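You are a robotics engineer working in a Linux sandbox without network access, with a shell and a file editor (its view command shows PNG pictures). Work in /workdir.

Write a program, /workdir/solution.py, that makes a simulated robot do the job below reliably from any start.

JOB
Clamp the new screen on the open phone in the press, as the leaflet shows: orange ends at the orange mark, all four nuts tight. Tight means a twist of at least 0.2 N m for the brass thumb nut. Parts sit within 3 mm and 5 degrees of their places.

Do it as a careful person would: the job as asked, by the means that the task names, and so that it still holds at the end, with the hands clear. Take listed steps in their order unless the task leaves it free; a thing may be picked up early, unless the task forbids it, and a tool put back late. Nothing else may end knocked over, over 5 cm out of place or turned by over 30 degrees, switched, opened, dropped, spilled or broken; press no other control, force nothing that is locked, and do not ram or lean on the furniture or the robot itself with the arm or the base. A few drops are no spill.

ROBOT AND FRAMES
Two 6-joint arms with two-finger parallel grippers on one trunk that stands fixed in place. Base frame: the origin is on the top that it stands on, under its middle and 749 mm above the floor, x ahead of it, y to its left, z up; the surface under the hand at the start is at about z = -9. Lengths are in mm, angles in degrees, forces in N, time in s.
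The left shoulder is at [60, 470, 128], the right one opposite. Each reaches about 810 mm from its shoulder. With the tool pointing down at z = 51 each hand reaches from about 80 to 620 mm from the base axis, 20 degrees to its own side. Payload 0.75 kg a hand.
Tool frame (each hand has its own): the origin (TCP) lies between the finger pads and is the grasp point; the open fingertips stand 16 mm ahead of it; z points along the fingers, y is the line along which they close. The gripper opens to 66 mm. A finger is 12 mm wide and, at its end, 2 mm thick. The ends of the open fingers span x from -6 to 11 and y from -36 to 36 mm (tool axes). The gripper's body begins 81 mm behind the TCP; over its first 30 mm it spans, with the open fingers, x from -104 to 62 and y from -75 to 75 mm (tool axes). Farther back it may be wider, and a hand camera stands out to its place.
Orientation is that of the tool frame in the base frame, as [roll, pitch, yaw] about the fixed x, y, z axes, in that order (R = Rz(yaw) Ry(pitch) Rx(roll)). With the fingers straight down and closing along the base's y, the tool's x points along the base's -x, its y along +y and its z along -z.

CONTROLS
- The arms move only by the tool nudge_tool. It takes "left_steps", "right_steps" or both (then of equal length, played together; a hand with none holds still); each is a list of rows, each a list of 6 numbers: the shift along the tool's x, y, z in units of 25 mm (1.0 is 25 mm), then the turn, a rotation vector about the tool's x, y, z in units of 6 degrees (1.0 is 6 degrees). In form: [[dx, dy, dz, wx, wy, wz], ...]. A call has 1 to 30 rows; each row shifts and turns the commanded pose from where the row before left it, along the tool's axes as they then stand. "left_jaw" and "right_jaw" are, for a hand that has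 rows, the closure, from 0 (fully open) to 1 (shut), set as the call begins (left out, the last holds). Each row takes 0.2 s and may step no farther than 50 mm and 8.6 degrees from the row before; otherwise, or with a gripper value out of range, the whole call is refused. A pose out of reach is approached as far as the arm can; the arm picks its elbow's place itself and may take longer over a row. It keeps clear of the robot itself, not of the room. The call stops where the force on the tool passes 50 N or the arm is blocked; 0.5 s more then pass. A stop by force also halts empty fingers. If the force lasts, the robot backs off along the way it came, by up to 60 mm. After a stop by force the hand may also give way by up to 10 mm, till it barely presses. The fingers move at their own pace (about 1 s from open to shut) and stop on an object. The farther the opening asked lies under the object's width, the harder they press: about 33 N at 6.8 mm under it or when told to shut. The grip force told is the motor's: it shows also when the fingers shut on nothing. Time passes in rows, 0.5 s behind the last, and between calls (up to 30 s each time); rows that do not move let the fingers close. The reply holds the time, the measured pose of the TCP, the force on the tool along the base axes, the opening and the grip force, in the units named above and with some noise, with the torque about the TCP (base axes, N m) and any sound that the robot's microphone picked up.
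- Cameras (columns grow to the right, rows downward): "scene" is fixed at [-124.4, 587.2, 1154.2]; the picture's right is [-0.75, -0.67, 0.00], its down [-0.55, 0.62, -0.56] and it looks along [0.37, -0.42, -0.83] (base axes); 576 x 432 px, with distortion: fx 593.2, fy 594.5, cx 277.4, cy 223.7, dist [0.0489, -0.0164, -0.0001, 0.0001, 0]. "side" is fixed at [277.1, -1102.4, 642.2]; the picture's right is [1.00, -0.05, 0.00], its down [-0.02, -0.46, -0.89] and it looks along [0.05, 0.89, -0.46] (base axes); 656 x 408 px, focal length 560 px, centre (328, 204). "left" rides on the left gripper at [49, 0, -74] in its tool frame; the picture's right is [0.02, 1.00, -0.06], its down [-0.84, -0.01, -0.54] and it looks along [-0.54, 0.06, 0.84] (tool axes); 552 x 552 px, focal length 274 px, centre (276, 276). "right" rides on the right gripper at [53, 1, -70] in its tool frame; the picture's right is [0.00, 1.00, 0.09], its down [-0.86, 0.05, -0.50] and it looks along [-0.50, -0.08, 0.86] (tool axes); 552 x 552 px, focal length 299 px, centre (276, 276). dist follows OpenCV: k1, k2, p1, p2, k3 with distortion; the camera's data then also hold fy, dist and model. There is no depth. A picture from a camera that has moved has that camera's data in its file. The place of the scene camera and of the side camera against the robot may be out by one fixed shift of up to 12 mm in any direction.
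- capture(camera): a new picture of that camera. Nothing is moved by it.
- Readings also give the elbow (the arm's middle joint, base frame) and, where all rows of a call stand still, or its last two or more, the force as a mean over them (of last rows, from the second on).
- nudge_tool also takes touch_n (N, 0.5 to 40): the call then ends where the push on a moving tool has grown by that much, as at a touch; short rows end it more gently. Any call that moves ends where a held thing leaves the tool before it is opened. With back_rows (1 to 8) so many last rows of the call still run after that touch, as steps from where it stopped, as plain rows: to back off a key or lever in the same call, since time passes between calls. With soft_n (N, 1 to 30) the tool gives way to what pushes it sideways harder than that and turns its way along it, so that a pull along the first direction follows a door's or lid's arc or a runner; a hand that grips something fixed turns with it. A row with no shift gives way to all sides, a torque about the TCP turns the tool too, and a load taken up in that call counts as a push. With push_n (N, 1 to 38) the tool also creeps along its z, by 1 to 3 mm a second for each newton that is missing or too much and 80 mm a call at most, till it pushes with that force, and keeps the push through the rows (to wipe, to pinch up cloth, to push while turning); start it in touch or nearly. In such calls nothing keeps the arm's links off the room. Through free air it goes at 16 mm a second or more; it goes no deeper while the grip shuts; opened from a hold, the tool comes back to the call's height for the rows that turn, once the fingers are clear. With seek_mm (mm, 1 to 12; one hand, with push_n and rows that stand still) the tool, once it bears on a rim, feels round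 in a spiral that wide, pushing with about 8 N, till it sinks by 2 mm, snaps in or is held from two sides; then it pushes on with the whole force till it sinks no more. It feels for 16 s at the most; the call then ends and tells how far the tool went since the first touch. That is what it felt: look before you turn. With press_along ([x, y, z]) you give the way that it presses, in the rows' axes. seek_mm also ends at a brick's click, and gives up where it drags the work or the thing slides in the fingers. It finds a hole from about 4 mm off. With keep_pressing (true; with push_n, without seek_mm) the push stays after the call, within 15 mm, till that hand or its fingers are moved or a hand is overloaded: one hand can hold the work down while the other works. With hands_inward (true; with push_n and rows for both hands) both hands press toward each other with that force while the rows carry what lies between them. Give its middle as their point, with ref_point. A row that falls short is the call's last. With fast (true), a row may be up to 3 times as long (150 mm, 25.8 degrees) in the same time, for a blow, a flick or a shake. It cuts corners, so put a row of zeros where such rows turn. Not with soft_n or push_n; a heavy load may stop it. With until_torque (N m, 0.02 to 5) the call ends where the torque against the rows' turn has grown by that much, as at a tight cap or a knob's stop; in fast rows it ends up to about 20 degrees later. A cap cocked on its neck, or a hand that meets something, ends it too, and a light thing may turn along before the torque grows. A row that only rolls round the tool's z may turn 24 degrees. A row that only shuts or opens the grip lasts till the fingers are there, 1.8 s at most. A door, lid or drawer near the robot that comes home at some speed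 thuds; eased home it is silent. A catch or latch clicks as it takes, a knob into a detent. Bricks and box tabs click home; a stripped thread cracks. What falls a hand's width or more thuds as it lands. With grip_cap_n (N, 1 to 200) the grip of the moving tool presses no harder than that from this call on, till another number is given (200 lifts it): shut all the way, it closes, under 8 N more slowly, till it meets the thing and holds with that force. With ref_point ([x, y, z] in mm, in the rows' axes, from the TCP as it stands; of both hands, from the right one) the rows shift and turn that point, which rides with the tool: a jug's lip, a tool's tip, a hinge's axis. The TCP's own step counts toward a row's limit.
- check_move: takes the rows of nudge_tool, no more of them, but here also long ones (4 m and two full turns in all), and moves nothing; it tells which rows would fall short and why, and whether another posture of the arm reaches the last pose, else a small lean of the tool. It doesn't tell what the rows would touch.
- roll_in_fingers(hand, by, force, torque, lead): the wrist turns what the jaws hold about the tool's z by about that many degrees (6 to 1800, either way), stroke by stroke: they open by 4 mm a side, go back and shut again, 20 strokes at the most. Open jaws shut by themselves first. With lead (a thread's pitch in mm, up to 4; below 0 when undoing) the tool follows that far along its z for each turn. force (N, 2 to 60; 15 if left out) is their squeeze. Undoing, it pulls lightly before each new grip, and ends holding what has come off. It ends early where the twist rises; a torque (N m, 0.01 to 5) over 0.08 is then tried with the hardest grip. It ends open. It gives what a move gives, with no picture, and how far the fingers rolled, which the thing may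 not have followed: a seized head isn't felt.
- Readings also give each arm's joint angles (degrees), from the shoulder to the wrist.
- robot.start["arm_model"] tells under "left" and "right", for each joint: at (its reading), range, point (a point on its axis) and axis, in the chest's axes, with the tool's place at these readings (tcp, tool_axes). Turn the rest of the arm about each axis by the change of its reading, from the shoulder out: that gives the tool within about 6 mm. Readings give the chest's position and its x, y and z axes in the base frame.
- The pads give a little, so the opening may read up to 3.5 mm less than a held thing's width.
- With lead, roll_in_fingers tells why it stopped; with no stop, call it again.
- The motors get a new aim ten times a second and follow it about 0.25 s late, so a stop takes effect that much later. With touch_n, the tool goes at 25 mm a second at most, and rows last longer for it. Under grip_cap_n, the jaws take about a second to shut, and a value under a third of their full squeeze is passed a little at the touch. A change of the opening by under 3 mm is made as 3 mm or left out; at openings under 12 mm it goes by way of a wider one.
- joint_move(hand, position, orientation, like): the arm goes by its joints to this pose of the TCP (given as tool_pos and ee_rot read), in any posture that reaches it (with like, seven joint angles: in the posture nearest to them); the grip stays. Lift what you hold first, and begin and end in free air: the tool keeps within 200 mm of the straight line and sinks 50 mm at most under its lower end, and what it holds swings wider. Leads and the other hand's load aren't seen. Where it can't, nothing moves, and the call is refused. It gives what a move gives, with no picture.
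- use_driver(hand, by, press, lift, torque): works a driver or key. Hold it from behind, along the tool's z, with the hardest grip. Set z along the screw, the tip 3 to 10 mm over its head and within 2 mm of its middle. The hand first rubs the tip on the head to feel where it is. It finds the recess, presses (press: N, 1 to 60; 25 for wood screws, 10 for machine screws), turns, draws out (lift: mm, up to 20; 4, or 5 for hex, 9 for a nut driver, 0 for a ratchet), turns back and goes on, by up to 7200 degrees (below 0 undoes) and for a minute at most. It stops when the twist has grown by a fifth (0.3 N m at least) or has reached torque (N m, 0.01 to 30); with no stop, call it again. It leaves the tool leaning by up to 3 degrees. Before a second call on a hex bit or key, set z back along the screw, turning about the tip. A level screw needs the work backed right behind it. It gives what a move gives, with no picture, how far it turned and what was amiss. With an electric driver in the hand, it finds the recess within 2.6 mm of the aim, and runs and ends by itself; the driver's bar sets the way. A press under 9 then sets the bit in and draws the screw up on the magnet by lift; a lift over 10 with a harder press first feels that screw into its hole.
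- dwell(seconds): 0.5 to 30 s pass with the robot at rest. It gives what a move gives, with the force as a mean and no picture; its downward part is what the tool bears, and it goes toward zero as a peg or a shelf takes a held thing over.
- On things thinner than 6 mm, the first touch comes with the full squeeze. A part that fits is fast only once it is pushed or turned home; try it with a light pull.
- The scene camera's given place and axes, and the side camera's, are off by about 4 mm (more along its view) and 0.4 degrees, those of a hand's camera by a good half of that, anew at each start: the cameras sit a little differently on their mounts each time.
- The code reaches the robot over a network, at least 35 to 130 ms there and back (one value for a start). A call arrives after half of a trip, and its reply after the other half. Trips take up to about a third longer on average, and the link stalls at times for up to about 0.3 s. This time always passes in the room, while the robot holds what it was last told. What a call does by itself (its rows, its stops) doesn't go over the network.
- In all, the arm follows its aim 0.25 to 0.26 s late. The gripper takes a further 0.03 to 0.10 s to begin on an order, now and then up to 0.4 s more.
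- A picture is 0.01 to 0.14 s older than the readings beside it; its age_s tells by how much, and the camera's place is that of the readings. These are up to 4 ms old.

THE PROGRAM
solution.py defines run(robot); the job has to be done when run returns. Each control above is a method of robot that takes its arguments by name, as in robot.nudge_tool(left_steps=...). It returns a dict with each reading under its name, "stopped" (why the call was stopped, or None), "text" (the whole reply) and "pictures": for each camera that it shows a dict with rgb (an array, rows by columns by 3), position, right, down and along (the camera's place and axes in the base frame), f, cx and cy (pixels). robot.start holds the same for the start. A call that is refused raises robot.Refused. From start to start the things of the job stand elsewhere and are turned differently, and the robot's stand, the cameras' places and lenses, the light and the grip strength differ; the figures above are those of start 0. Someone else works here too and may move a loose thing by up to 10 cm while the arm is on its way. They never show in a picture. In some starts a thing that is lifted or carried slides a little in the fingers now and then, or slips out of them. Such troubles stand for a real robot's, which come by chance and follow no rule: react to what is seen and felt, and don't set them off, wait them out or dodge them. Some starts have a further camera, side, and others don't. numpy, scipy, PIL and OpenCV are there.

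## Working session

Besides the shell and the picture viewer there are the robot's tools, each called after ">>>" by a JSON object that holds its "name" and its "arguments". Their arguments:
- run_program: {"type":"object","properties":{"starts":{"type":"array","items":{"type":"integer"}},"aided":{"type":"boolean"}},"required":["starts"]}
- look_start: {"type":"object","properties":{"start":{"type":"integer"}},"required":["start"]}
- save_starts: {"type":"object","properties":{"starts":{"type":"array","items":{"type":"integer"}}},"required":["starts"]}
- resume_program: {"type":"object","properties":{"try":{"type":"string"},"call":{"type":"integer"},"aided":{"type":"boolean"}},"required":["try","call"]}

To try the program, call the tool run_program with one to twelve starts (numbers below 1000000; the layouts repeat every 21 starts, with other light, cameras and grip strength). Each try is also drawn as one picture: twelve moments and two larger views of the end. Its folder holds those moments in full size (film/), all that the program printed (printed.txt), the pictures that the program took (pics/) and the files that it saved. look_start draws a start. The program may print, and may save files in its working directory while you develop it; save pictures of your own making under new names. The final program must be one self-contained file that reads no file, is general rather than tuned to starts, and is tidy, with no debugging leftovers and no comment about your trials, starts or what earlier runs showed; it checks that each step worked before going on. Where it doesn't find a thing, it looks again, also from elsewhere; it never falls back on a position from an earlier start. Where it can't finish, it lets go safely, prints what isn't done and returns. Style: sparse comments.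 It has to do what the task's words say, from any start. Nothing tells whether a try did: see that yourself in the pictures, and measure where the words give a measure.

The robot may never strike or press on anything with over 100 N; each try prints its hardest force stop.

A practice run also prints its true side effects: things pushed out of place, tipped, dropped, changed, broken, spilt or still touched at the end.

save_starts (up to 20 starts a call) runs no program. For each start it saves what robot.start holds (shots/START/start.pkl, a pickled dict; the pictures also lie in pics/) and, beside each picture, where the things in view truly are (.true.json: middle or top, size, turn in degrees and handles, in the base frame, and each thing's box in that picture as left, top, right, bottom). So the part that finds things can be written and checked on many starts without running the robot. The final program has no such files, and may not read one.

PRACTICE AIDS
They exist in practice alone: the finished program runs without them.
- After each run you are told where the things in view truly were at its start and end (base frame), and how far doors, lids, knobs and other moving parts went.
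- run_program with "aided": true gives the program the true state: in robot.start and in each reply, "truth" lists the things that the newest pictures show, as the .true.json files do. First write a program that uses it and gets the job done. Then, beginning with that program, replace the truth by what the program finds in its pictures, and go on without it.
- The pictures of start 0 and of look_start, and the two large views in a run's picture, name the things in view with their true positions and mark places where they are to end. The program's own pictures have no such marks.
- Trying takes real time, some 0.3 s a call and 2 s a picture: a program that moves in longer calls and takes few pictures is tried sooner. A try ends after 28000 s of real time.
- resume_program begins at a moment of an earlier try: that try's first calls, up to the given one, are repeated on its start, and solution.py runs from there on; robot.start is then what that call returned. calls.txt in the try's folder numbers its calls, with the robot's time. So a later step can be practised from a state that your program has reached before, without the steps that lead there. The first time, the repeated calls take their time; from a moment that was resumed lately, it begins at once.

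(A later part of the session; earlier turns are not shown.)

```bash
cd /workdir && sed -n 520,1010p solution.py
```

```text
                pull += J.T @ (w * (like * gap).sum(1) / total)
                side = shape.side_of(pts)
                sides += [np.bincount(side, weight * like.max(1), 4), np.bincount(side, weight, 4)]
            d += np.linalg.solve(info + stiff, pull - stiff @ d)
        if blur <= finest:
            score = sides[0].sum() / sides[1].sum()
            return Fit(pivot @ twist(d) @ into, score, ((sides[0] + 2 * score) / (sides[1] + 2)).min(), sides[1].sum(), info)
        blur = max(finest, blur * 0.6)


# ---------------------------------------------------------------- one arm

OPEN = 66.0
FRONT = 430.0  # the hand roams freely only this side of the leaflet
# degrees by which each joint trails its aim: sag under weight, friction, friction under weight
SLACK = np.array([[0, 1.13, 0.61, 0.65, 0.55, 0], [0.27, 0.14, 0.25, 0.07, 0.07, 0.26], [0, 0.56, 0.22, 0, 0.1, 0]])
SLACK_SPREAD = np.array([[0, 0.1, 0.08, 0.2, 0.15, 0], [0.05] * 6, [0, 0.06, 0.06, 0, 0.06, 0]])


class Trouble(Exception):
    pass


class Arm:
    """Moves the true tool pose, making up for joint offsets, sag and friction."""

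    def __init__(self, robot, side):
        self.robot, self.side = robot, side
        self.sign = 1 if side == "right" else -1
        shoulder = np.add(robot.start["arm_model"][side]["point"][1], np.round(robot.start["chest position"]))
        self.chain = Chain(shoulder, self.sign)
        self.errors = np.zeros(18)  # joint offsets, flex under weight, camera mount, shoulder
        self.slack, self.slack_cov = SLACK.ravel(), np.diag(SLACK_SPREAD.ravel()) ** 2
        self.read(robot.start)
        self.aim = None
        self.sigma = np.repeat([1.0, 2.5, 0.4, 2.5, 0.25, 4.0], 3)
        self.find_mount(View(robot.start["pictures"][side]))

    def read(self, reply):
        self.reply = reply
        self.width = reply[self.side + "_gripper_width"]
        q = np.delete(np.array(reply[self.side + "_joint angles"], float), 2)
        R = Rotation.from_euler("xyz", reply[self.side + "_ee_rot"], degrees=True).as_matrix()
        T = self.chain.forward(q)
        gap = np.r_[reply[self.side + "_tool_pos"] - T[:3, 3], rotvec(R @ T[:3, :3].T)]
        J = self.jacobian(q)
        self.q = q + np.linalg.solve(J.T @ J + np.eye(6), J.T @ gap)

    def jacobian(self, q, point=None):
        T, points, axes = self.chain.frames(q)
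        return np.c_[np.cross(axes, (T[:3, 3] if point is None else point) - points) * DEG, axes].T

    def loads(self, q):
        """How much the arm's weight pulls on each joint, as a share of the usual."""
        T, points, axes = self.chain.frames(q)
        mass = [0.4 * points[2] + 0.6 * points[3]] * 2 + [points[3]] + [T[:3, 3]] * 3
        return (np.cross(mass - points, -Z) * axes).sum(1) / [1, 350, 300, 200, 200, 1]

    def error_map(self, q):
        return np.c_[np.eye(6), self.loads(q)[:, None] * np.eye(3)[[0, 0, 1, 2, 2, 2]]]

    def tool(self, q=None):
        q = self.q if q is None else q
        return pose(self.errors[15:]) @ self.chain.forward(q + self.error_map(q) @ self.errors[:9])

    def camera(self, q=None):
        return self.tool(q) @ self.mount @ twist(self.errors[9:15])

    def joints(self, T):
        q = self.chain.inverse(pose(-self.errors[15:]) @ T)
        return q - self.error_map(q - self.errors[:6]) @ self.errors[:9]

    def margin(self, T):
        """Degrees left to the nearest joint limit; below zero the pose is out of reach."""
        q = self.joints(T)
        return min((q - LOW).min(), (HIGH - q).min())

    def lag_map(self, q, way):
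        load = self.loads(q)
        return np.hstack([np.diag(load), -np.diag(way), -np.diag(way * np.abs(load))])

    def aim_for(self, q, way=np.zeros(6)):
        return np.clip(q - self.lag_map(q, way) @ self.slack, LOW - 1.5, HIGH + 1.5)

    def call(self, name, **args):
        try:
            self.read(getattr(self.robot, name)(**args))
            problem = self.reply["stopped"] or ("short" in self.reply["text"] and "out of reach")
        except self.robot.Refused as refusal:
            problem = refusal
        if problem:
            self.aim = None
            raise Trouble(f"the {self.side} arm stopped ({problem})")

    def jump(self, aim):
        """Joint move to an aim; unlike rows, it gathers no error."""
        T = self.chain.forward(aim)
        self.aim = aim
        self.call("joint_move", hand=self.side, position=T[:3, 3].tolist(), like=np.insert(aim, 2, 0).tolist(),
                  orientation=Rotation.from_matrix(T[:3, :3]).as_euler("xyz", degrees=True).tolist())

    def anchor(self):
        if self.aim is None:
            self.jump(self.aim_for(self.q))

    def send(self, aims, **extra):
        """Play a list of joint aims as rows."""
        self.anchor()
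        rows, T = [], self.chain.forward(self.aim)
        for aim in aims:
            step = untwist(inv(T) @ self.chain.forward(aim))
            pieces = int(max(norm(step[:3]) / 45, norm(step[3:]) / 8)) + 1
            for k in range(1, pieces + 1):
                after = self.chain.forward(self.aim + (aim - self.aim) * k / pieces)
                rows.append((untwist(inv(T) @ after) / [25, 25, 25, 6, 6, 6]).tolist())
                T = after
            self.aim = aim
        for first in range(0, len(rows), 30):
            self.call("nudge_tool", **{self.side + "_steps": rows[first:first + 30]}, **extra)

    def follow(self, path, exact=True, rest=1, dither=0.0):
        """Lead the joints along a path, each aimed ahead by the width of its friction.

        Only a move that ends in free air may be exact. The motors ignore tiny changes of aim, hence the dither.
        """
        start, last, way, aims = self.q, self.q, np.zeros(6), []
        needed = np.abs(np.array(path) - start).max(0) > [0.02, 0.02, 0.03, 0.04, 0.04, 0.1]
        for q in path:
            way, last = np.where(np.abs(q - last) > 0.004, np.sign(q - last), way) * needed, q
            aims = (aims or [self.aim_for(start, 0.8 * way)]) + [self.aim_for(q, way)]
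        if not exact:
            return self.send(aims + aims[-1:] * rest)
        if len(path) > 1:
            self.send(aims[:-1])
        self.jump(aims[-1] + dither * np.eye(6)[1])
        if norm((self.tool() - self.tool(last))[:3, 3]) > (10 if norm(self.reply[self.side + "_wrist_force"]) > 10 else 22):
            self.aim = None
            raise Trouble(f"something is in the {self.side} arm's way")
        self.learn(way, (way != 0) & (np.abs(self.q - start) > 0.07) & (self.aim > LOW + 0.5) & (self.aim < HIGH - 0.5))

    def learn(self, way, moved):
        H, spread = self.lag_map(self.q, way)[moved], np.linalg.pinv(self.jacobian(self.q))[moved] * np.repeat([0.5, 0.15], 3)
        miss = (self.q - self.aim)[moved] - H @ self.slack
        S = H @ self.slack_cov @ H.T + spread @ spread.T + np.eye(len(H)) * 0.04 ** 2
        gain = self.slack_cov @ H.T @ np.linalg.inv(S * max(1, miss @ np.linalg.inv(S) @ miss / 12))
        self.slack = self.slack + gain @ miss
        self.slack_cov = self.slack_cov - gain @ H @ self.slack_cov + np.diag(0.03 * SLACK_SPREAD.ravel()) ** 2

    def within_reach(self, T, most=24):
        """The pose, with the fingers leaning away from the shoulder if that is needed to get there."""
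        tips = apply(T, 14 * Z)
        across = np.cross(unit((tips - self.chain.shoulder) * [1, 1, 0]), Z)
        for lean in range(most + 1):
            leaning = pose(tips, rot(across * lean)) @ pose(-tips) @ T
            if self.joints(leaning)[2] > LOW[2] + 0.5:
                break
        return leaning

    def nearby(self, T, q):
        """Joint angles for T that keep the wrist's roll close to that in q."""
        new = self.joints(T)
        new[5] = np.clip(q[5] + wrap(new[5] - q[5]), LOW[5], HIGH[5])
        return new

    def line(self, start, end, step, detour=None):
        """Joint angles that take the tool along a straight line, or the detour of it."""
        a, b = self.tool(start), self.tool(end)
        n = int(max(norm((b - a)[:3, 3]), 3 * np.abs(end - start).max()) / step) + 1
        path = []
        for share in np.arange(1, n) / n:
            q = start + share * (end - start)
            between, R = a + share * (b - a), self.tool(q)[:3, :3]
            R = rot(np.cross(R[:, 2], unit(between[:3, 2])) / DEG) @ R
            p = detour(between[:3, 3]) if detour else between[:3, 3]
            path.append(np.r_[self.joints(pose(p, R))[:5], q[5]])
        return path + [end]

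    def glide(self, T, step=12.0, **options):
        self.follow(self.line(self.q, self.nearby(T, self.q), step), **options)

    def clear(self, p, floor):
        """The nearest point that is above floor(point) and clear of the robot and the leaflet."""
        p = np.array([min(p[0], FRONT), p[1], p[2]])
        for centre, radius in ((self.chain.shoulder, 225), (0 * Z, 190)):
            out = (p - centre) * [1, 1, 0]
            p += unit(out) * max(0, radius - norm(out))
        return np.r_[p[:2], max(p[2], floor(p))]

    def travel(self, T, floor, step=25.0):
        """Go anywhere: straight out into the clear, across, and straight in."""
        def detour(p):
            return self.clear(p, floor)

        if self.margin(T) < -1:
            raise Trouble(f"the {self.side} arm does not reach that far")
        ends = self.q, self.joints(T)
        gates = [self.nearby(self.within_reach(pose(detour(self.tool(q)[:3, 3]), self.tool(q)[:3, :3])), q) for q in ends]
        self.follow(self.line(ends[0], gates[0], step) + self.line(*gates, step, detour) + self.line(gates[1], ends[1], step))

    def settle(self, T, tolerance=0.35, tries=10, height=0.3):
        """Correct the pose in small steps; the waist, or the rest, stays put once it is right."""
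        target, out = self.nearby(T, self.q), unit((T[:3, 3] - self.chain.shoulder) * [1, 1, 0])
        for k in range(tries):
            miss, q = self.jacobian(self.q) @ (target - self.q) / (tolerance + 0.03 * k), target.copy()
            across, along = abs(miss[:3] @ np.cross(Z, out)), np.hypot(miss[:3] @ out, height * miss[2])
            if max(across, along, 0.6 * norm(miss[3:])) < 1:
                break
            if norm(miss[3:5]) < 1.5:
                good = np.array([across, along, along, across, along, 1]) < 1
                q[good] = self.q[good]
            self.follow([q], dither=0.07 * (-1) ** k)

    def jaws(self, width, squeeze=200, rows=4):
        """Move the fingers, with the joints eased so that the hand stays where it is."""
        closure = float(np.clip(1 - width / OPEN, 0, 1))
        self.send([self.aim_for(self.q)] * rows, grip_cap_n=squeeze, **{self.side + "_jaw": closure})
        if self.width < min(width, OPEN) - 3:
            self.send([self.aim] * 3)

    def roll(self, angle, step=24.0):
        """Turn about the fingers' axis alone; clockwise from above is positive."""
        n = int(abs(angle) / step) + 1
        self.anchor()
        self.call("nudge_tool", **{self.side + "_steps": [[0, 0, 0, 0, 0, float(angle / n / 6)]] * n})
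        self.aim = self.aim + np.eye(6)[5] * self.sign * angle

    def rolled(self):
        return self.sign * self.q[5]

    def look(self, reply=None):
        view = View((reply or self.robot.capture(camera=self.side))["pictures"][self.side])
        view.arm, view.q, view.T = self, self.q, self.camera()
        view.cover(finger_shape(self.width), self.tool())
        return view

    def find_mount(self, view):
        """Where the camera sits on the hand, from the open fingers in its picture."""
        self.mount = view.T = inv(self.chain.forward(self.q)) @ view.T
        fingers = finger_shape(self.width)
        sight = pose(R=self.mount[:3, :3])
        starts = [sight @ pose(p) @ inv(sight) for p in itertools.product((-3, 0, 3), repeat=3)]
        best = max((fit_shape([view], fingers, T, 1, [2.5, 2.5, 2.5, 0.2, 0.2, 0.2], 4, prior=np.eye(4)) for T in starts),
                   key=lambda fit: fit.score)
        if best.score > 0.6:
            self.mount = inv(best.T) @ self.mount
            self.sigma[9:12] = 0.5


# ---------------------------------------------------------------- calibration

class Spot:
    """Where the base stood for a while: x, y and yaw."""

    def __init__(self, *value):
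        self.value = self.prior = np.array(value, float)


class Sighting:
    """The base's pose against a hand camera, as fitted at a given size."""

    def __init__(self, spot, view, fit, scale):
        self.spot, self.arm, self.q = spot, view.arm, view.q
        self.seen, self.scale, self.misfit = inv(view.T) @ fit.T, scale, 0.0
        own = np.kron(np.eye(2), fit.T[:3, :3])
        info, noise = own.T @ fit.info @ own, np.diag(np.repeat([0.25, 0.15], 3)) ** 2
        self.info = np.linalg.solve(np.eye(6) + info @ noise, info)


class World:
    """Solves for the arms' errors, the table's height, the kit's size and the spots together."""

    def __init__(self, arms):
        self.arms, self.sightings = arms, []
        self.table, self.scale = -5.0, 1.0

    def pose(self, spot):
        return pose([*spot.value[:2], self.table], yaw=spot.value[2])

    def residual(self, sighting):
        """A sighting's miss, and its change with the arm's errors, table and scale, and the spot."""
        arm, camera = sighting.arm, sighting.arm.camera(sighting.q)
        seen = camera @ pose(sighting.seen[:3, 3] * self.scale / sighting.scale, sighting.seen[:3, :3])
        ray, spread = seen[:3, 3] - camera[:3, 3], arm.error_map(sighting.q)
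        J = np.zeros((6, 23))
        J[:, :9] = -arm.jacobian(sighting.q + spread @ arm.errors[:9], seen[:3, 3]) @ spread
        J[:3, 9:12] = J[3:, 12:15] = -camera[:3, :3]
        J[:3, 12:15] = -np.cross(camera[:3, :3].T, ray).T * DEG
        J[:3, 15:18] = -np.eye(3)
        J[:3, 19] = -ray / self.scale
        J[2, 18] = J[0, 20] = J[1, 21] = J[5, 22] = 1
        return untwist(inv(seen) @ self.pose(sighting.spot)), np.kron(np.eye(2), seen[:3, :3].T) @ J

    def solve(self, rounds=4):
        spots = list(dict.fromkeys(s.spot for s in self.sightings))
        prior = np.concatenate([np.zeros(36), [-5, 1]] + [s.prior for s in spots])
        sigma = np.concatenate([a.sigma for a in self.arms] + [[8, 0.06], [30] * 3 * len(spots)])
        for left in range(rounds, 0, -1):
            x = np.concatenate([a.errors for a in self.arms] + [[self.table, self.scale]] + [s.value for s in spots])
            H, g = np.diag(sigma ** -2), (x - prior) / sigma ** 2
            for s in self.sightings:
                r, J = self.residual(s)
                at = np.r_[18 * self.arms.index(s.arm) + np.arange(18), 36, 37, 38 + 3 * spots.index(s.spot) + np.arange(3)]
                s.misfit = r @ s.info @ r
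                JW = J.T @ s.info / (1 + s.misfit / (10 * 6 ** max(0, left - 2)))
                H[np.ix_(at, at)] += JW @ J
                g[at] += JW @ r
            x -= np.linalg.solve(H, g)
            self.arms[0].errors, self.arms[1].errors, (self.table, self.scale) = x[:18], x[18:36], x[36:38]
            for spot, value in zip(spots, x[38:].reshape(-1, 3)):
                spot.value = value


# ---------------------------------------------------------------- finding parts

BENCH = np.array([[-110, -400], [760, 580.0]])
COLOURS = {  # hue, its spread, range of saturation, range of value
    "red": (3, 16, 0.5, 1, 0.18, 1), "orange": (22, 20, 0.4, 1, 0.28, 1), "brass": (48, 26, 0.3, 1, 0.2, 1),
    "green": (150, 32, 0.27, 1, 0.15, 1), "blue": (217, 14, 0.48, 1, 0.15, 1), "board": (138, 32, 0.14, 1, 0.15, 0.8),
    "grey": (0, 180, 0, 0.27, 0.33, 1), "plain": (0, 180, 0, 0.22, 0.3, 1), "black": (0, 180, 0, 0.35, 0, 0.48),
    "navy": (217, 22, 0.22, 1, 0.08, 0.7)}


def hsv(rgb):
    return cv2.split(cv2.cvtColor((rgb.astype(np.float32) + 4) / 259.1, cv2.COLOR_RGB2HSV))


def paint_at(view, colour, uv):
    if colour not in view.masks:
        h, s, v = hsv(view.smooth)
        hue, spread, s0, s1, v0, v1 = COLOURS[colour]
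        match = (np.abs(wrap(h - hue)) <= spread) & (s >= s0) & (s <= s1) & (v >= v0) & (v <= v1)
        if colour == "brass":
            glare, shade = (v > 0.9) & (s < 0.4), (np.abs(h - hue) < 18) & (s > 0.45) & (v > 0.08)
            match |= glare | shade
        if colour == "plain":
            match &= norm(np.hypot(view.gx, view.gy), axis=2) < view.grain
        view.masks[colour] = (255 * match * view.free).astype(np.uint8)
    return sample(view.masks[colour], uv) / np.float32(255)


def paint_share(views, kind, T, scale):
    """How well the part's patches show their colours; T may be a stack of poses."""
    grid, shares = np.array(list(itertools.product(np.linspace(-0.5, 0.5, 7), np.linspace(-0.5, 0.5, 4), [0]))), []
    for colour, length, width, x, y in kind.paint:
        pts = apply(T.reshape(-1, 4, 4), (grid * [length, width, 0] + [x, y, kind.face]) * scale)
        match = seen = 0
        for view in views:
            uv = view.project(pts)
            match, seen = match + paint_at(view, colour, uv).sum(1), seen + sample(view.free, uv).sum(1)
        shares.append((match + 0.6) / (seen + 1))
    return np.mean(shares, 0).reshape(T.shape[:-2])


def stands_out(views, T, scale):
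    """How well the brass on the upper side of a nut stands out from what is round it; its flanks mirror the table."""
    ways, corners, inside, outside = unit(circle(1, n=32)), apply(T, NUT.corners(scale)), [], []
    skin = [(level(ways * 13.2, z), level(ways, 0)) for z in (6, 8, 10, 12)]
    skin += [(level(ways * radius, z), level(0 * ways, up)) for radius in (8, 10, 12) for z, up in ((4.9, -1), (13.7, 1))]
    pts, normals = apply(T, np.hstack(skin)[0] * scale), np.hstack(skin)[1] @ T[:3, :3].T
    for view in views:
        lit = (normals[:, 2] > 0.45) & ((unit(view.T[:3, 3] - pts) * normals).sum(1) > 0.3) & view.sees(pts)
        if lit.sum() > 8:
            rim = view.project(corners)
            rim = rim[(ways @ rim.T).argmax(1)]
            ring = np.vstack([p + gap * ways for p in (rim, (rim + np.roll(rim, 1, 0)) / 2) for gap in (2.5, 5)])
            ring = ring[sample(view.free, [ring])[0] > 0.9]
            h, s, _ = (values[0] for values in hsv(sample(view.smooth, [np.vstack([ring, view.project(pts[lit])])])))
            hue, around = np.median(h[len(ring):]), h[:len(ring)]
            warm = list(around[(around > hue - 28) & (around < hue + 3)])
            least = (hue + np.median(warm)) / 2 if len(warm) > len(ring) / 3 else hue - 14
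            brass = (h > max(28, least)) & (h < min(80, hue + 17)) & (s > 0.55 * max(0.45, np.median(s[len(ring):])))
            inside += list(brass[len(ring):])
            outside += list(brass[:len(ring)])
    return sum(inside) / (len(inside) + 10) - np.mean(outside or 1)


def shows_boss(views, T, scale):
    """Whether the ring of its boss shows on the upper face of a nut."""
    height, found = 13.7 if T[2, 2] > 0 else 2.5, []
    pts = apply(T, np.stack([level(circle(radius, n=24), height) for radius in np.arange(5.5, 9.6, 0.5)], 1) * scale)
    for view in views:
        uv = view.project(pts)
        worth = view.strength(uv, unit(uv[:, -1:] - uv[:, :1]).astype(np.float32))[1].max(1)
        found += list(worth[sample(view.free, uv).min(1) > 0.9])
    return np.median(found or 0) > 0.68


def rate(views, kind, fit, scale):
    paint = paint_share(views, kind, fit.T, scale)
    if kind is NUT and tilt_of(fit.T) > 25:
        brass = max(stands_out(views, fit.T, scale), 0.8 * paint * (len(views) == 1))
        fit.rating = np.interp(fit.score, [0.2, 0.42, 1], [0, 0.65, 1]) * brass
    else:
        fit.rating = (0.6 * fit.score + 0.4 * fit.worst) * (0.15 + 0.85 * paint)
    return fit


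def best_of(fits, T=None):
    return max(fits, key=lambda fit: fit.rating, default=Fit(T))


def propose(view, kind, z, scale, count):
    """Likely poses of a part standing at height z, from its outline and colour as seen from above."""
    cell = 4.0 if kind is PRESS else 2.5
    eye = view.T[:3, 3]
    low, high = np.maximum(BENCH[0], eye[:2] - 480), np.minimum(BENCH[1], eye[:2] + 480)
    xs, ys = (np.arange(a, b, cell * scale) for a, b in zip(low, high))
    grid = np.stack(np.meshgrid(xs, ys, [z + kind.face * scale]), -1)[:, :, 0]
    uv = view.project(grid)
    seen = (sample(view.free, uv) > 0.9) & (norm(grid - eye, axis=2) < 540) & ((grid - eye) @ view.T[:3, 2] > 20)
    paint = paint_at(view, kind.paint[0][0], uv) * seen
    if paint.sum() < 10:
        return []
    image = cv2.GaussianBlur(np.log(sample(view.smooth, uv).astype(np.float32) + 30), (0, 0), 0.7)
    g = cv2.Scharr(image, -1, 1, 0, scale=1 / 32) + 1j * cv2.Scharr(image, -1, 0, 1, scale=1 / 32)
    field = (g * g).sum(2) / ((np.abs(g) ** 2).sum(2) + 0.05 ** 2) * cv2.erode(seen.astype(np.uint8), None)
    field = np.dstack([field.real, field.imag]).astype(np.float32)
    half = int(norm(kind.size[:2]) / 2 / cell) + 4
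    patch = np.stack(np.meshgrid(*[np.arange(-half, half + 1) * cell] * 2), -1)
    radius = kind.size[0] / 2 if kind is NUT else 4.0
    yaws = [0] if kind is NUT else np.linspace(0, 180, half, endpoint=False)
    scores = []
    for yaw in yaws:
        local = patch @ rot(Z * yaw)[:2, :2]
        q = np.abs(local) - kind.size[:2] / 2 + radius
        out = np.maximum(q, 0) + 1e-3 * (q == q.max(2, keepdims=True))
        depth = (norm(out, axis=2) + np.minimum(q.max(2), 0) - radius) / cell
        normal = (unit(out * np.sign(local)) @ [1, 1j]) * np.exp(1j * yaw * DEG)
        rim, inside, ring = (a / a.sum() for a in (np.exp(-depth ** 2), depth < -0.5, np.abs(depth - 3) < 1))
        edge = rim * normal ** 2
        edges = cv2.filter2D(field[..., 0], -1, edge.real) + cv2.filter2D(field[..., 1], -1, edge.imag)
        filled = cv2.filter2D(paint, -1, inside)
        scores.append(filled * (edges + 0.5 * (filled - cv2.filter2D(paint, -1, ring))))
    best, turn = np.max(scores, 0), np.argmax(scores, 0)
    rows, cols = np.nonzero((best > 0.15) & (best == cv2.dilate(best, np.ones((11, 11), np.uint8))))
    order = np.argsort(-best[rows, cols])[:count]
    return [pose([xs[c], ys[r], z], yaw=yaws[turn[r, c]]) for r, c in zip(rows[order], cols[order])]


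def examine(view, kind, T, scale, shift=6.0, turn=6, others=(), loose=1.0):
    """The best fit of a part lying near pose T; `loose` frees its height and tilt."""
    round_ = kind is NUT and abs(T[2, 2]) > 0.9
    sigma = [5, 5, 2 * loose, loose, loose, 0.1 if round_ else 4]
    turns = [0] if round_ else range(-turn, turn + 1, 3)
    starts = view.search(kind.shape, T, scale, shift, turns, max(1.0, shift / 15), others, 1 + int(shift / 6))
    return best_of([rate([view], kind, fit_shape([view], kind.shape, at, scale, sigma, 4, others), scale) for at in starts], T)


def share_in_view(view, kind, T, scale):
    grid = np.array(list(itertools.product(*[np.linspace(-0.5, 0.5, 5)] * 2)))
    return view.sees(apply(T, level(grid * kind.size[:2], kind.face) * scale)).mean()


def scan(view, kind, z, scale, loose=1.0):
    """Fits of all that looks like this kind of part lying flat in a picture."""
    found = []
    for T in propose(view, kind, z, scale, len(SEATS.get(kind, [])) + 2):
        turns = (0, 90) if kind is BED else (0, 180) if kind.period == 360 else (0,)
        for way in (turned(T, turn) for turn in turns):
            if share_in_view(view, kind, way, scale) > 0.55 and (kind is PRESS or paint_share([view], kind, way, scale) > 0.45):
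                found.append(examine(view, kind, way, scale, 9 if kind in (NEST, PRESS) else 3, 15 if kind is NEST else 3, (), loose))
    return [fit for fit in found if fit.rating > 0.15]


def support(views, kind, T, scale):
    """How well all the pictures that should show a part at T agree with it."""
    total, weights = 0.0, 0.25
    for view in views:
        distance, share = norm(view.T[:3, 3] - T[:3, 3]), share_in_view(view, kind, T, scale)
        if distance < 520 and share > 0.7:
            weight = share * min(1, (380 / distance) ** 2)
            total += weight * examine(view, kind, T, scale, 5, 0).rating
            weights += weight
    return total / weights


def agreement(views, kind, poses, scale, blur):
    """A quick rating of many poses at once, against blurred edges."""
    rows = kind.shape.rows[np.linspace(0, len(kind.shape.rows) - 1, 90).astype(int)].astype(np.float32)
    pts, tangent, n1, n2, weight = np.split(rows, [3, 6, 9, 12], axis=1)
    fields, scores = [], []
    for view in views:
        g = view.gx + view.gy.astype(np.complex64) * 1j
        field = (g * g).sum(2) / ((np.abs(g) ** 2).sum(2) + view.grain ** 2) * view.free * max(1, 0.6 * blur)
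        fields.append(cv2.GaussianBlur(np.dstack([field.real, field.imag, view.free]).astype(np.float32), (0, 0), blur))
    for batch in np.array_split(poses, len(poses) // 2000 + 1):
        found = seen = 1e-6
        for view, field in zip(views, fields):
            M = (inv(view.T) @ batch).astype(np.float32)
            q, t = apply(M, pts * scale), tangent @ M[:, :3, :3].swapaxes(1, 2)
            dx, dy = (t[..., k] * q[..., 2] - q[..., k] * t[..., 2] for k in (0, 1))
```

```bash
cd /workdir && sed -n 1010,1500p solution.py
```

```text
            dx, dy = (t[..., k] * q[..., 2] - q[..., k] * t[..., 2] for k in (0, 1))
            eye = -unit(M[:, None, :3, 3] @ M[:, :3, :3])[:, 0]
            facing = weight[:, 0] * (np.maximum(eye @ n1.T, eye @ n2.T) > 0.1)
            cos, sin, free = cv2.split(sample(field, view.pixels(q)))
            found += (facing * ((cos * (dy * dy - dx * dx) - 2 * sin * dx * dy) / (dx * dx + dy * dy + 1e-6)).clip(0, 1)).sum(1)
            seen += (facing * (0.4 + 0.6 * free)).sum(1)
        scores.append(found / (seen + 5) * paint_share(views, kind, batch, scale) ** 2)
    return np.concatenate(scores)


def hunt(views, kind, guess, scale, table, others=(), known=()):
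    """Find a part near a guess, however it may have come to lie; `known` are the places of its twins."""
    random, n = np.random.default_rng(), 30000
    middle, corners = pose(Z * kind.size[2] * scale / 2), kind.corners(scale)

    def spins(sigma):
        return Rotation.from_rotvec(random.normal(size=(len(sigma), 3)) * sigma, degrees=True).as_matrix()

    def fresh(pts):
        return np.all([norm(pts[..., :2] - guess[:2, 3], axis=-1) < 170] + [norm(pts - p, axis=-1) > 18 for p in known], 0)

    def judge(poses, blur):
        return agreement(views, kind, poses @ inv(middle), scale, blur) * fresh(poses[:, :3, 3])

    spread, tilted = np.exp(random.uniform(1.8, 4, (n, 1))), random.random((n, 1)) < 0.6
    poses = np.tile(np.eye(4), (n, 1, 1))
    upright = spins(tilted * [18, 18, 0]) @ spins(spread * Z * (1 + 9 * (random.random((n, 1)) < 0.4))) @ rot(Z * yaw_of(guess))
    poses[:, :3, :3] = upright @ random.choice([np.eye(3)] + [facing_up(face) for face in kind.faces], n)
    lifts = np.where(tilted[:, 0], random.uniform(0, 1, n) ** 2 * 60, random.choice([0, 0, RIBS, DECK, 44, 53], n))
    poses[:, 2, 3] = table + lifts * scale - apply(poses @ inv(middle), corners)[..., 2].min(1)
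    poses[:, :2, 3] = (guess @ middle)[:2, 3] + random.normal(size=(n, 2)) * spread
    rays = [(view.T[:3, 3], apply(T, Z * kind.face * scale)) for view in views for T in propose(view, kind, table, scale, 6)
            if fresh(kind.middle(T, scale))]
    if rays:
        eye, mark = random.choice(rays, n // 2).swapaxes(0, 1)
        share = (poses[::2, 2, 3] - eye[:, 2]) / (mark - eye)[:, 2]
        poses[::2, :2, 3] = (eye + share[:, None] * (mark - eye))[:, :2] + random.normal(size=(n // 2, 2)) * 6
    scores = judge(poses, 8)
    for keep, size in zip(np.geomspace(500, 40, 12).astype(int), np.geomspace(7, 1.2, 12)):
        poses = np.repeat(poses[np.argsort(-scores)[:keep]], 24, 0)
        step = size * random.uniform(0.3, 1, (len(poses), 1)) * (np.arange(len(poses)) % 24 > 0)[:, None]
        poses[:, :3, 3] += random.normal(size=(len(poses), 3)) * step
        poses[:, :3, :3] = poses[:, :3, :3] @ spins(step * 90 / np.sqrt(kind.size @ kind.size - kind.size ** 2))
        scores = judge(poses, size + 1).reshape(-1, 24)
        poses, scores = poses[24 * np.arange(keep) + scores.argmax(1)], scores.max(1)
    starts = []
    for T in poses[np.argsort(-scores)] @ inv(middle):
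        if all(np.abs(apply(T, corners) - apply(other, corners)).max() > 6 for other in starts):
            starts.append(T)
    flat = [fit.T for view in views for fit in scan(view, kind, table + kind.lift * scale / 2, scale, 3) if fresh(kind.middle(fit.T, scale))]
    fits = [rate(views, kind, fit_shape(views, kind.shape, T, scale, [5] * 6, 4, others), scale) for T in starts[:16] + flat + [guess]]
    fits = lies_of_nut(views, fits, scale, others) if kind is NUT else fits
    return best_of([fit for fit in fits if fresh(kind.middle(fit.T, scale))], guess)


def lies_of_nut(views, fits, scale, others):
    """Fits for each way that a nut can lie at the places of the best fits so far."""
    middle, places = Z * 9.3 * scale, []
    for fit in sorted(fits, key=lambda fit: -fit.rating):
        if all(norm(apply(fit.T, middle) - place) > 5 for place in places):
            places.append(apply(fit.T, middle))
    lies = [rot(Z * yaw) @ rot(Y * 90) for yaw in range(0, 360, 30)] + [np.eye(3), rot(Y * 180)]
    starts = [pose(place, R) @ pose(-middle) for place in places[:3] for R in lies]
    fits = fits + [rate(views, NUT, fit_shape(views, NUT.shape, T, scale, [5, 5, 5, 2, 2, 12], 4, others), scale) for T in starts]
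    return [fit for fit in fits if abs(fit.T[2, 2]) < 0.7 or shows_boss(views, fit.T, scale) == (fit.T[2, 2] < 0)]


def find_carton(views, table):
    """The room taken by the glue carton, which stands on any face behind the parts; None if it is not seen."""
    grid = [pose([x, y, table], yaw=yaw) for x in range(380, 741, 15) for y in range(270, 571, 15) for yaw in range(0, 180, 12)]
    steps, found = [pose([x, y, 0], yaw=yaw) for x, y, yaw in itertools.product((-5, 0, 5), repeat=3)], []
    for size in CARTON_SIZES:
        near = np.take(grid, np.argsort(-agreement(views, carton(size), np.array(grid), 1, 6))[:60], 0)
        poses = (near[:, None] @ steps).reshape(-1, 4, 4)
        scores = agreement(views, carton(size), poses, 1, 3)
        found.append((scores.max(), carton(np.add(size, [24, 24, 20])), poses[scores.argmax()]))
    score, kind, T = max(found, key=lambda item: item[0])
    return (kind, T) if score > 0.14 else None


def resting(kind, T, like=None, ground=None):
    """A measured pose, levelled if it nearly is, or if it is known to lie on the ground.

    Of the turns that look the same, the one nearest to `like` is taken.
    """
    if kind.period == 180 and T[2, 2] < -0.3:
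        T = T @ pose(Z * kind.size[2], rot(X * 180))
    if like is not None:
        turn = yaw_of(inv(T) @ like)
        T = T @ pose(yaw=turn if kind is NUT else kind.period * round(turn / kind.period))
    if kind is NUT and abs(T[2, 2]) < 0.9:
        T = T @ pose(yaw=np.degrees(np.arctan2(T[2, 1], T[2, 0])))
    up = max((T[:3, :3] @ face for face in kind.faces), key=lambda v: v[2])
    if ground is not None or up[2] > np.cos((6 if kind.holds else 2) * DEG):
        T = pose(T[:3, 3], facing_up(up) @ T[:3, :3])
    return T if ground is None else raised(T, ground - apply(T, kind.corners(1))[:, 2].min())


def footprint_gap(kind, T, scale, pts):
    """Level distance of points from a part's outline; below zero they are inside."""
    q = np.abs(apply(inv(pose(T[:3, 3], yaw=yaw_of(T))), pts)[..., :2]) - kind.size[:2] * scale / 2
    return norm(np.maximum(q, 0), axis=-1) + np.minimum(q.max(-1), 0)


# ---------------------------------------------------------------- choosing grips

STYLES = sorted((abs(pitch) + 0.7 * abs(slide) + abs(lean), pitch, slide, lean) for pitch, slide, lean in itertools.product(
    (0, 8, -8, 15, -15, 22, -22, 30, -30), (0, 18, -18, 36, -36), (0, 9, -9, 18, -18)))
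LEAFLET_X, LEAFLET_Y, LEAFLET_SLOPE = 470.0, (-300.0, 255.0), 0.7
HOVER = STUD_TOP + 14


class Part:
    def __init__(self, kind, T):
        self.kind, self.T = kind, T
        self.seat = None  # which seat it is in
        self.failed = []  # grips that went wrong
        self.wound, self.tight, self.fell = 0.0, False, False

    @property
    def done(self):
        return self.tight if self.kind is NUT else self.seat is not None


class Way:
    """An arm, its grip (the tool's pose in the part's frame) and the pose to bring the part to.

    With a lean, the fingers come in aslant and the part takes on that slant as they close.
    """

    def __init__(self, cost=np.inf, arm=None, grip=None, width=0.0, goal=None, key=None, lean=np.eye(4)):
        self.cost, self.arm, self.grip, self.width, self.goal, self.key, self.lean = cost, arm, grip, width, goal, key, lean


@functools.lru_cache(None)
def hand_points(opening):
    """Points on the fingers and under the gripper's body, in the tool frame."""
    up, across, out = np.array(list(itertools.product(np.linspace(0, 1, 16), np.linspace(0, 1, 6), (0, 0.5, 1)))).T
    pts = np.vstack([np.c_[-5 - 15 * up + across * (16 + 32 * up), opening / 2 + out * (2 + 21 * up), 15.5 - 75 * up],
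                     *itertools.product(range(-30, 31, 15), np.linspace(0, 42 + opening / 2, 6), [-75]),
                     *itertools.product(range(-105, 76, 15), (0, 15, 30), [-78]),
                     *itertools.product((-30, 0, 30), (58, 72), [-100]),
                     *itertools.product((40, 55, 70), (0, 20), [-62])])
    return np.vstack([pts, pts * [1, -1, 1]])


def opening_for(width):
    return min(OPEN, width + 14)


def lowest_tip(T, opening=0.0):
    return apply(T, list(itertools.product((-2, 9), (-opening / 2, opening / 2), [14.8])))[:, 2].min()


class Planner:
    def __init__(self, world, things, keep_off):
        self.world, self.things, self.keep_off, self.scale = world, things, keep_off, world.scale
        self.known = {}

    def grip(self, part, yaw, width, pitch, slide, lean):
        """The grip and its lean, both in the part's frame."""
        heading = rot(Z * yaw) @ X
        tips = part.kind.tips * self.scale + heading * slide
        if abs(part.T[2, 3] - self.world.table - part.kind.lift * self.scale) > 3.5 and tilt_of(part.T) < 4:
            tips[2] = max(tips[2], -0.5)
        T = tool_down(0 * Z, yaw, pitch) @ inv(PADS)
        grip = pose(tips - Z * lowest_tip(T)) @ T
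        leaning = pose(tips, rot(heading * lean)) @ pose(-tips)
        return raised(grip, max(0, self.world.table - 1.5 - lowest_tip(part.T @ leaning @ grip, width + 8))), leaning

    def stance(self, arm, T, rise, opening, part):
        """The cost of having the tool at T and rising from there."""
        key = (arm, part, T.round(1).tobytes(), opening)
            margin = min(arm.margin(T), arm.margin(raised(T, rise)))
            self.known[key] = np.inf if margin < 0.4 else (
                max(0, 12 - margin) + self.stretch(arm, T) + self.crowding(arm, T, opening, part))

    def slanted_stance(self, arm, T, opening, part):
        return self.stance(arm, T, 50, opening, part) + 3 * self.leaflet_depth(apply(T, [-150 * Z]) + [170, -150, 0])

    def second_turn(self, part, T):
        """The cost of taking a part up again once it lies on its side at T."""
        yaw = np.degrees(np.arctan2(T[1, 2], T[0, 2]))
        return min(60, *(self.slanted_stance(arm, tool_down(part.kind.middle(T, self.scale) + 12 * Z, yaw + turn, pitch), 30, part)
                         for arm in self.world.arms for turn, pitch in ((0, -38), (180, 45))))

    @staticmethod
    def stretch(arm, T):
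        """A nearly straight arm holds its height poorly."""
        return 0.05 * max(0, 50 - arm.joints(T)[2]) ** 2

    def leaflet_depth(self, pts):
        """How far points reach into the room where the leaflet may stand."""
        x, y, height = (pts - Z * self.world.table).T
        return max(0, np.min([0.4 * (x - LEAFLET_SLOPE * height - LEAFLET_X), y - LEAFLET_Y[0], LEAFLET_Y[1] - y], 0).max())

    def crowding(self, arm, T, opening, part):
        body, pts = apply(T, -140 * Z)[:2], apply(T, hand_points(opening))
        out = body - arm.chain.shoulder[:2]
        gap = min([pts[:, 2].min() - self.world.table + 7]
                  + [thing.kind.shape.distance(apply(inv(thing.T), pts) / self.scale) for thing in self.things
                     if thing is not part and norm((thing.T - T)[:2, 3]) < 250])
        depth = max(0, self.leaflet_depth(pts) - self.leaflet_depth(T[None, :3, 3] + 20 * X))
        return (3 * max(0, 178 + 30 * abs(unit(out) @ T[:2, 1]) - norm(out)) + 0.5 * max(0, 160 - norm(body))
                + 3 * max(0, 25 - arm.joints(T)[4]) + depth + 3.5 * max(0, depth - 15)
                + 4 * np.clip(4 - gap, 0, 10) + 12 * max(0, -2 - gap))

    def landing(self, arm, part, goal, grip, width):
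        T = goal @ grip
        if part.kind is NUT and goal[2, 3] > self.world.table + 30:
            if T[2, 2] > -0.995 or arm.sign * arm.joints(T)[5] > 20:
                return np.inf
            T = arm.within_reach(T, 9)
            slant = 180 - tilt_of(T)
            outward = unit((goal - self.things[0].T)[:2, 3])
            return 4 * slant + 3 + 3 * outward @ T[:2, 0] + self.stretch(arm, T) + self.stance(arm, T, 0, width + 10, part)
        rise = max(40, self.world.table + HOVER * self.scale - goal[2, 3])
        return self.stance(arm, T, rise, min(OPEN, width + 7), part)

    @staticmethod
    def distrust(part, key):
        return sum(15 * (key == other) + 5 * (key[:2] == other[:2]) + 8 * (key[-1] == other[-1]) for other in part.failed)

    def best_way(self, part, goal, limit=np.inf, arms=None):
        best, kind = Way(limit), part.kind
        for (cost, *style), arm, (yaw, width) in itertools.product(STYLES, arms or self.world.arms, kind.grips.items()):
            width, (_, slide, lean) = width * self.scale, style
            key = (arm, yaw, *style, (yaw % 180, slide if yaw < 180 else -slide))
            cost += self.distrust(part, key)
            if cost >= best.cost or abs(slide) > max(0, kind.size.max() / 2 - 20) or (lean and kind is not NEST):
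                continue
            grip, leaning = self.grip(part, yaw, width, *style)
            if kind is NUT and part.seat is not None:
                cost += self.landing(arm, part, part.T, grip, width)
            else:
                cost += self.stance(arm, part.T @ leaning @ grip, 50, opening_for(width), part)
            for turn in range(0, 360, kind.period):
                if cost < best.cost:
                    total = cost + self.landing(arm, part, goal @ pose(yaw=turn), grip, width)
                    if total < best.cost:
                        best = Way(total, arm, grip, width, goal @ pose(yaw=turn), key, leaning)
        return best

    def free_spots(self, part):
        """Places on the table with room round them, the roomiest first."""
        grid = level(list(itertools.product(range(160, 411, 15), range(-200, 401, 15))), self.world.table)
        gaps = [footprint_gap(thing.kind, thing.T, self.scale, grid) for thing in self.things if thing is not part]
        gaps += [norm(grid[:, :2] - p[:2], axis=1) - 100 for p in self.keep_off]
        gaps += [norm(grid[:, :2] - arm.chain.shoulder[:2], axis=1) - 170 for arm in self.world.arms]
        room, spots = np.min(gaps, 0) - norm(part.kind.size[:2]) / 2, []
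        for i in np.argsort(-room):
            if (room[i] > 12 or not spots) and all(norm(grid[i] - spot) > 50 for spot in spots):
                spots.append(grid[i])
        return spots

    def best_stopover(self, part, goal):
        """The way to a free spot from which the part can be taken on to its goal."""
        best, start, failed = Way(), part.T, part.failed
        for rank, (spot, yaw) in enumerate(itertools.product(self.free_spots(part), range(0, part.kind.period, 90))):
            part.T, part.failed = pose(spot, yaw=yaw), []
            onward = self.best_way(part, goal, min(60, best.cost - 5 - 0.5 * rank))
            part.T, part.failed = start, failed
            if onward.arm:
                first = self.best_way(part, pose(spot, yaw=yaw), best.cost - 5 - onward.cost)
                if first.arm:
                    best, first.cost = first, first.cost + onward.cost
        return best

    def best_tumble(self, part):
        """The way to give a fallen part a quarter turn toward standing upright."""
        best, kind, spots = Way(), part.kind, self.free_spots(part)[:8]
        up = max(kind.faces, key=lambda face: face @ part.T[2, :3])
        last_turn = any(abs(np.cross(axis, up)[2]) > 0.9 for axis, _ in kind.holds)
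        pitches, topple = ([(0, 0)], 36) if kind is BAR else ([(-38, 45), (45, -38), (0, 0)], 0)
        for (k, (axis, point)), way_round, arm, (first, second) in itertools.product(
                enumerate(kind.holds), (1, -1), self.world.arms, pitches):
            across, key = axis * way_round, (arm, k, way_round, first * way_round)
            ahead = np.cross(across, up)
            if abs(across @ up) > 0.1 or (last_turn and second and np.sign(second) * ahead[2] < 0.5):
                continue
            frame = pose(np.multiply(point, self.scale), np.c_[ahead, across, up])
            width = norm(kind.size * axis) * self.scale
            grip = frame @ tool_down(0 * Z, 0, first) @ inv(PADS)
            grip = pose(up * max(0, self.world.table + 1.5 - lowest_tip(part.T @ grip))) @ grip
            cost = (70 - 25 * min(3, len(part.failed))) * (first == 0) + 80 * abs(part.T[2, :3] @ across) + self.distrust(part, key)
            cost += self.slanted_stance(arm, part.T @ grip, opening_for(width), part)
            for (rank, spot), yaw in itertools.product(enumerate(spots), range(0, 360, 45)):
                if cost + rank < best.cost:
                    goal = pose(spot, rot(Z * yaw) @ rot(Y * (first - second) + X * topple)) @ inv(frame)
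                    goal = raised(goal, spot[2] - apply(goal, kind.corners(self.scale))[:, 2].min())
                    total = cost + rank + self.slanted_stance(arm, goal @ grip, width + 8, part)
                    if total < best.cost and abs(goal[2, 2]) < 0.3:
                        total += self.second_turn(part, goal)
                    if total < best.cost:
                        best = Way(total, arm, grip, width, goal, key)
        return best


# ---------------------------------------------------------------- knowing what is where

SURVEY = {  # x, y, z, yaw, pitch
    "right": [(200, -200, 240, 0, 0), (270, -260, 240, -85, 0), (330, -250, 240, 0, 0), (410, -160, 230, 0, 15),
              (380, -20, 230, 10, 10), (270, -60, 220, 60, 5)],
    "left": [(420, 330, 230, 0, 20), (350, 400, 240, 0, 0), (260, 380, 240, -45, -10), (110, 250, 240, -90, -10),
             (150, 180, 240, -70, 5), (240, 220, 240, 0, 0), (380, 150, 230, 0, 10), (280, 100, 220, -60, 5)]}
BASE_VIEWS = [(0, 0, 230), (0, 25, 200), (80, 12, 210), (-80, 12, 210), (-150, 25, 200)]  # turn, lean, distance
CLOSE_VIEWS = [(-100, 0, 200), (0, 15, 190), (100, 0, 200)]
KIT_Y = (-345, 510)  # other kits lie beyond
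TIGHT = 0.2  # N m


class Lost(Trouble):
    """A part, or else the base, is not where it was."""

    def __init__(self, part=None):
        super().__init__(f"the {(part.kind if part else PRESS).name} is not where it was")
        self.part = part


class Moved(Trouble):
    """A part was seen in a new place."""


class Bench:
    def __init__(self, robot):
        self.arms = [Arm(robot, "right"), Arm(robot, "left")]
        self.world = World(self.arms)
        self.arm = self.spot = None
        self.load = self.held = self.grasped = None  # the part in the hand; its pose there, now and at first
        self.parts, self.hints, self.rest, self.clutter = [], [], [], []
        self.searches = collections.Counter()

    @property
    def scale(self):
        return self.world.scale

    @property
    def base(self):
        return self.world.pose(self.spot)

    def seat_pose(self, kind, index, like=None):
        """A seat, turned as near to the pose `like` as the part's symmetry allows."""
        seat = SEATS[kind][index]
        T = self.base @ pose(seat[:3, 3] * self.scale, seat[:3, :3])
        return T if like is None else T @ pose(yaw=kind.period * round(yaw_of(inv(T) @ like) / kind.period))

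    def of_kind(self, kind):
        return [part for part in self.parts if part.kind is kind]

    def missing(self, kind):
        return len(self.of_kind(kind)) < len(SEATS[kind])

    def free_seats(self, kind):
        return [i for i in range(len(SEATS[kind])) if all(part.seat != i for part in self.of_kind(kind))]

    def things(self):
        return [Part(PRESS, self.base)] + self.parts + self.clutter

    def in_the_way(self, T, skip=None):
        """The base and the parts that may hide something at T."""
        return [(PRESS.shape, self.base)] + [
            (part.kind.shape, self.arm.tool() @ self.held if part is self.load else part.T) for part in self.parts
            if part is not skip and (part is self.load or norm((part.T - T)[:2, 3]) < 130)]

    # ---- moving about

    def floor(self, p, hang=17.0):
        """The lowest safe height of the tool over a point."""
        gap = footprint_gap(PRESS, self.base, self.scale, p) if self.spot else 0
        tops = [apply(part.T, part.kind.corners(self.scale))[:, 2].max() + 15 for part in self.parts + self.clutter
                if part is not self.load and norm(part.T[:2, 3] - p[:2]) < 105 + part.kind.size[:2].max() / 2]
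        return hang + max(tops + [self.world.table + np.interp(gap, [85, 130], [88, 48]) * self.scale])

    def park(self, arm):
        arm.travel(tool_down([300, -470 * arm.sign, 230], 0), self.floor, 40)

    def use(self, arm):
        if arm is not self.arm:
            self.park(self.arms[1 - self.arms.index(arm)])
            self.arm = arm

    def view_of(self, point, turn, lean, distance):
        """A picture of a point from a side and distance; None if the arm cannot take it."""
        arm = self.arm
        out = unit((point - arm.chain.shoulder) * [1, 1, 0])
        upright = tool_down(point, np.degrees(np.arctan2(out[1], out[0])) + turn)[:3, :3]
        for extra in range(0, 40, 4):
            R = rot(np.cross(out, Z) * (lean + extra)) @ upright
            T = pose(arm.clear(point - R @ (arm.mount[:3, 3] + np.array([-0.33, 0, 0.94]) * distance), self.floor), R)
            if arm.margin(T) > 3:
                try:
                    arm.travel(T, self.floor, 40)
                except Trouble:
                    break
                return arm.look()
        return None

    def look_around(self):
        views = []
        for arm in sorted(self.arms, key=lambda arm: arm is not self.arm):
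            self.use(arm)
            arm.jaws(OPEN)
            for x, y, z, yaw, pitch in SURVEY[arm.side]:
                shift = np.random.uniform(-1, 1, 2) * 20 * bool(self.spot)
                try:
                    arm.travel(tool_down([x, y, z + shift[0]], yaw + shift[1], pitch), self.floor, 40)
                except Trouble:
                    continue
                views.append(arm.look())
        return views

    # ---- the base

    def move_base(self, T):
        for part in self.parts:
            if part.seat is not None:
                part.T = pose([*T[:2, 3], self.world.table], yaw=yaw_of(T)) @ inv(self.base) @ part.T
        self.spot = Spot(*T[:2, 3], yaw_of(T))

    def find_base(self, views):
        fits = [fit for view in views for fit in scan(view, PRESS, self.world.table, self.scale, 5)]
        if fits:
            self.move_base(max(fits, key=lambda fit: fit.rating ** 3 * fit.count).T)
        return bool(fits)

    def calibrate(self):
        """Look at the base from several sides with each arm, to learn where the hands truly are."""
        for arm in sorted(self.arms, key=lambda arm: arm is not self.arm):
            self.use(arm)
            for attempt in range(3):
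                seen = []
                for turn, lean, distance in BASE_VIEWS:
                    view = self.view_of(self.base[:3, 3] + 15 * Z, turn + 20 * attempt, lean, distance)
                    fit = examine(view, PRESS, self.base, self.scale, 30, 9, loose=4) if view else Fit(self.base)
                    if fit.score > 0.42:
                        fit = fit_shape([view], PRESS.shape, fit.T, self.scale, [5, 5, 8, 4, 4, 4], 2)
                        seen.append(Sighting(self.spot, view, fit, self.scale))
                        self.world.sightings.append(seen[-1])
                        self.world.solve()
                    elif view:
                        self.find_base([view])
                if sum(sighting.misfit < 25 and sighting.spot is self.spot for sighting in seen) >= 4:
                    break
                self.world.sightings = [sighting for sighting in self.world.sightings if sighting not in seen]
                self.world.solve()
                self.move_base(self.base)
            else:
                return False
        return True

    def track_base(self, view, anew=False):
        """Measure the loose base again, as this arm sees it from here; tells how far it has moved."""
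        others, before = self.in_the_way(self.base)[1:], self.base
        fit = examine(view, PRESS, before, self.scale, 3, 0, others)
        for shift, turn, enough in ((18, 12, 0.5), (60, 24, 0.4)):
            if fit.score < enough:
                fit = best_of([fit, examine(view, PRESS, before, self.scale, shift, turn, others)])
        change = untwist(inv(before) @ fit.T)
        if fit.score < 0.33 + 0.1 * (norm(change[:2]) > 6):
            raise Lost()
        if anew or norm(change[:2]) > 1.5 or abs(change[5]) > 0.7:
            self.spot = Spot(*fit.T[:2, 3], yaw_of(fit.T))
        self.world.sightings.append(Sighting(self.spot, view, fit, self.scale))
        self.world.solve(3)
        view.T = view.arm.camera(view.q)
        for part in self.parts:
            if part.seat is not None:
                part.T = self.base @ inv(before) @ part.T
        return norm(change[:2]) + abs(change[5])

    # ---- the parts

    def take_stock(self, views):
        """Find the parts that are missing; doubtful finds become hints."""
        for view in views:
            view.T = view.arm.camera(view.q)
        room, rated = find_carton([view for view in views if view.arm.side == "left"], self.world.table), []
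        self.clutter = [Part(*room)] if room else self.clutter
        for kind in filter(self.missing, SEATS):
            z, guesses = self.world.table + kind.lift * self.scale, []
            for fit in sorted((fit for view in views for fit in scan(view, kind, z, self.scale)), key=lambda fit: -fit.rating):
                T = pose([*fit.T[:2, 3], z], yaw=yaw_of(fit.T))
                if KIT_Y[0] < T[1, 3] < KIT_Y[1] and all(
                        norm((T - other)[:2, 3]) > 7 or abs(wrap(yaw_of(inv(T) @ other), kind.period)) > 20 for other in guesses):
                    guesses.append(T)
            rated += [(support(views, kind, T, self.scale), kind, T) for T in guesses[:20]]
        self.hints = []
        for rating, kind, T in sorted(rated, key=lambda item: -item[0]):
            gaps = [footprint_gap(thing.kind, thing.T, self.scale, T[:3, 3]) for thing in self.things()]
```

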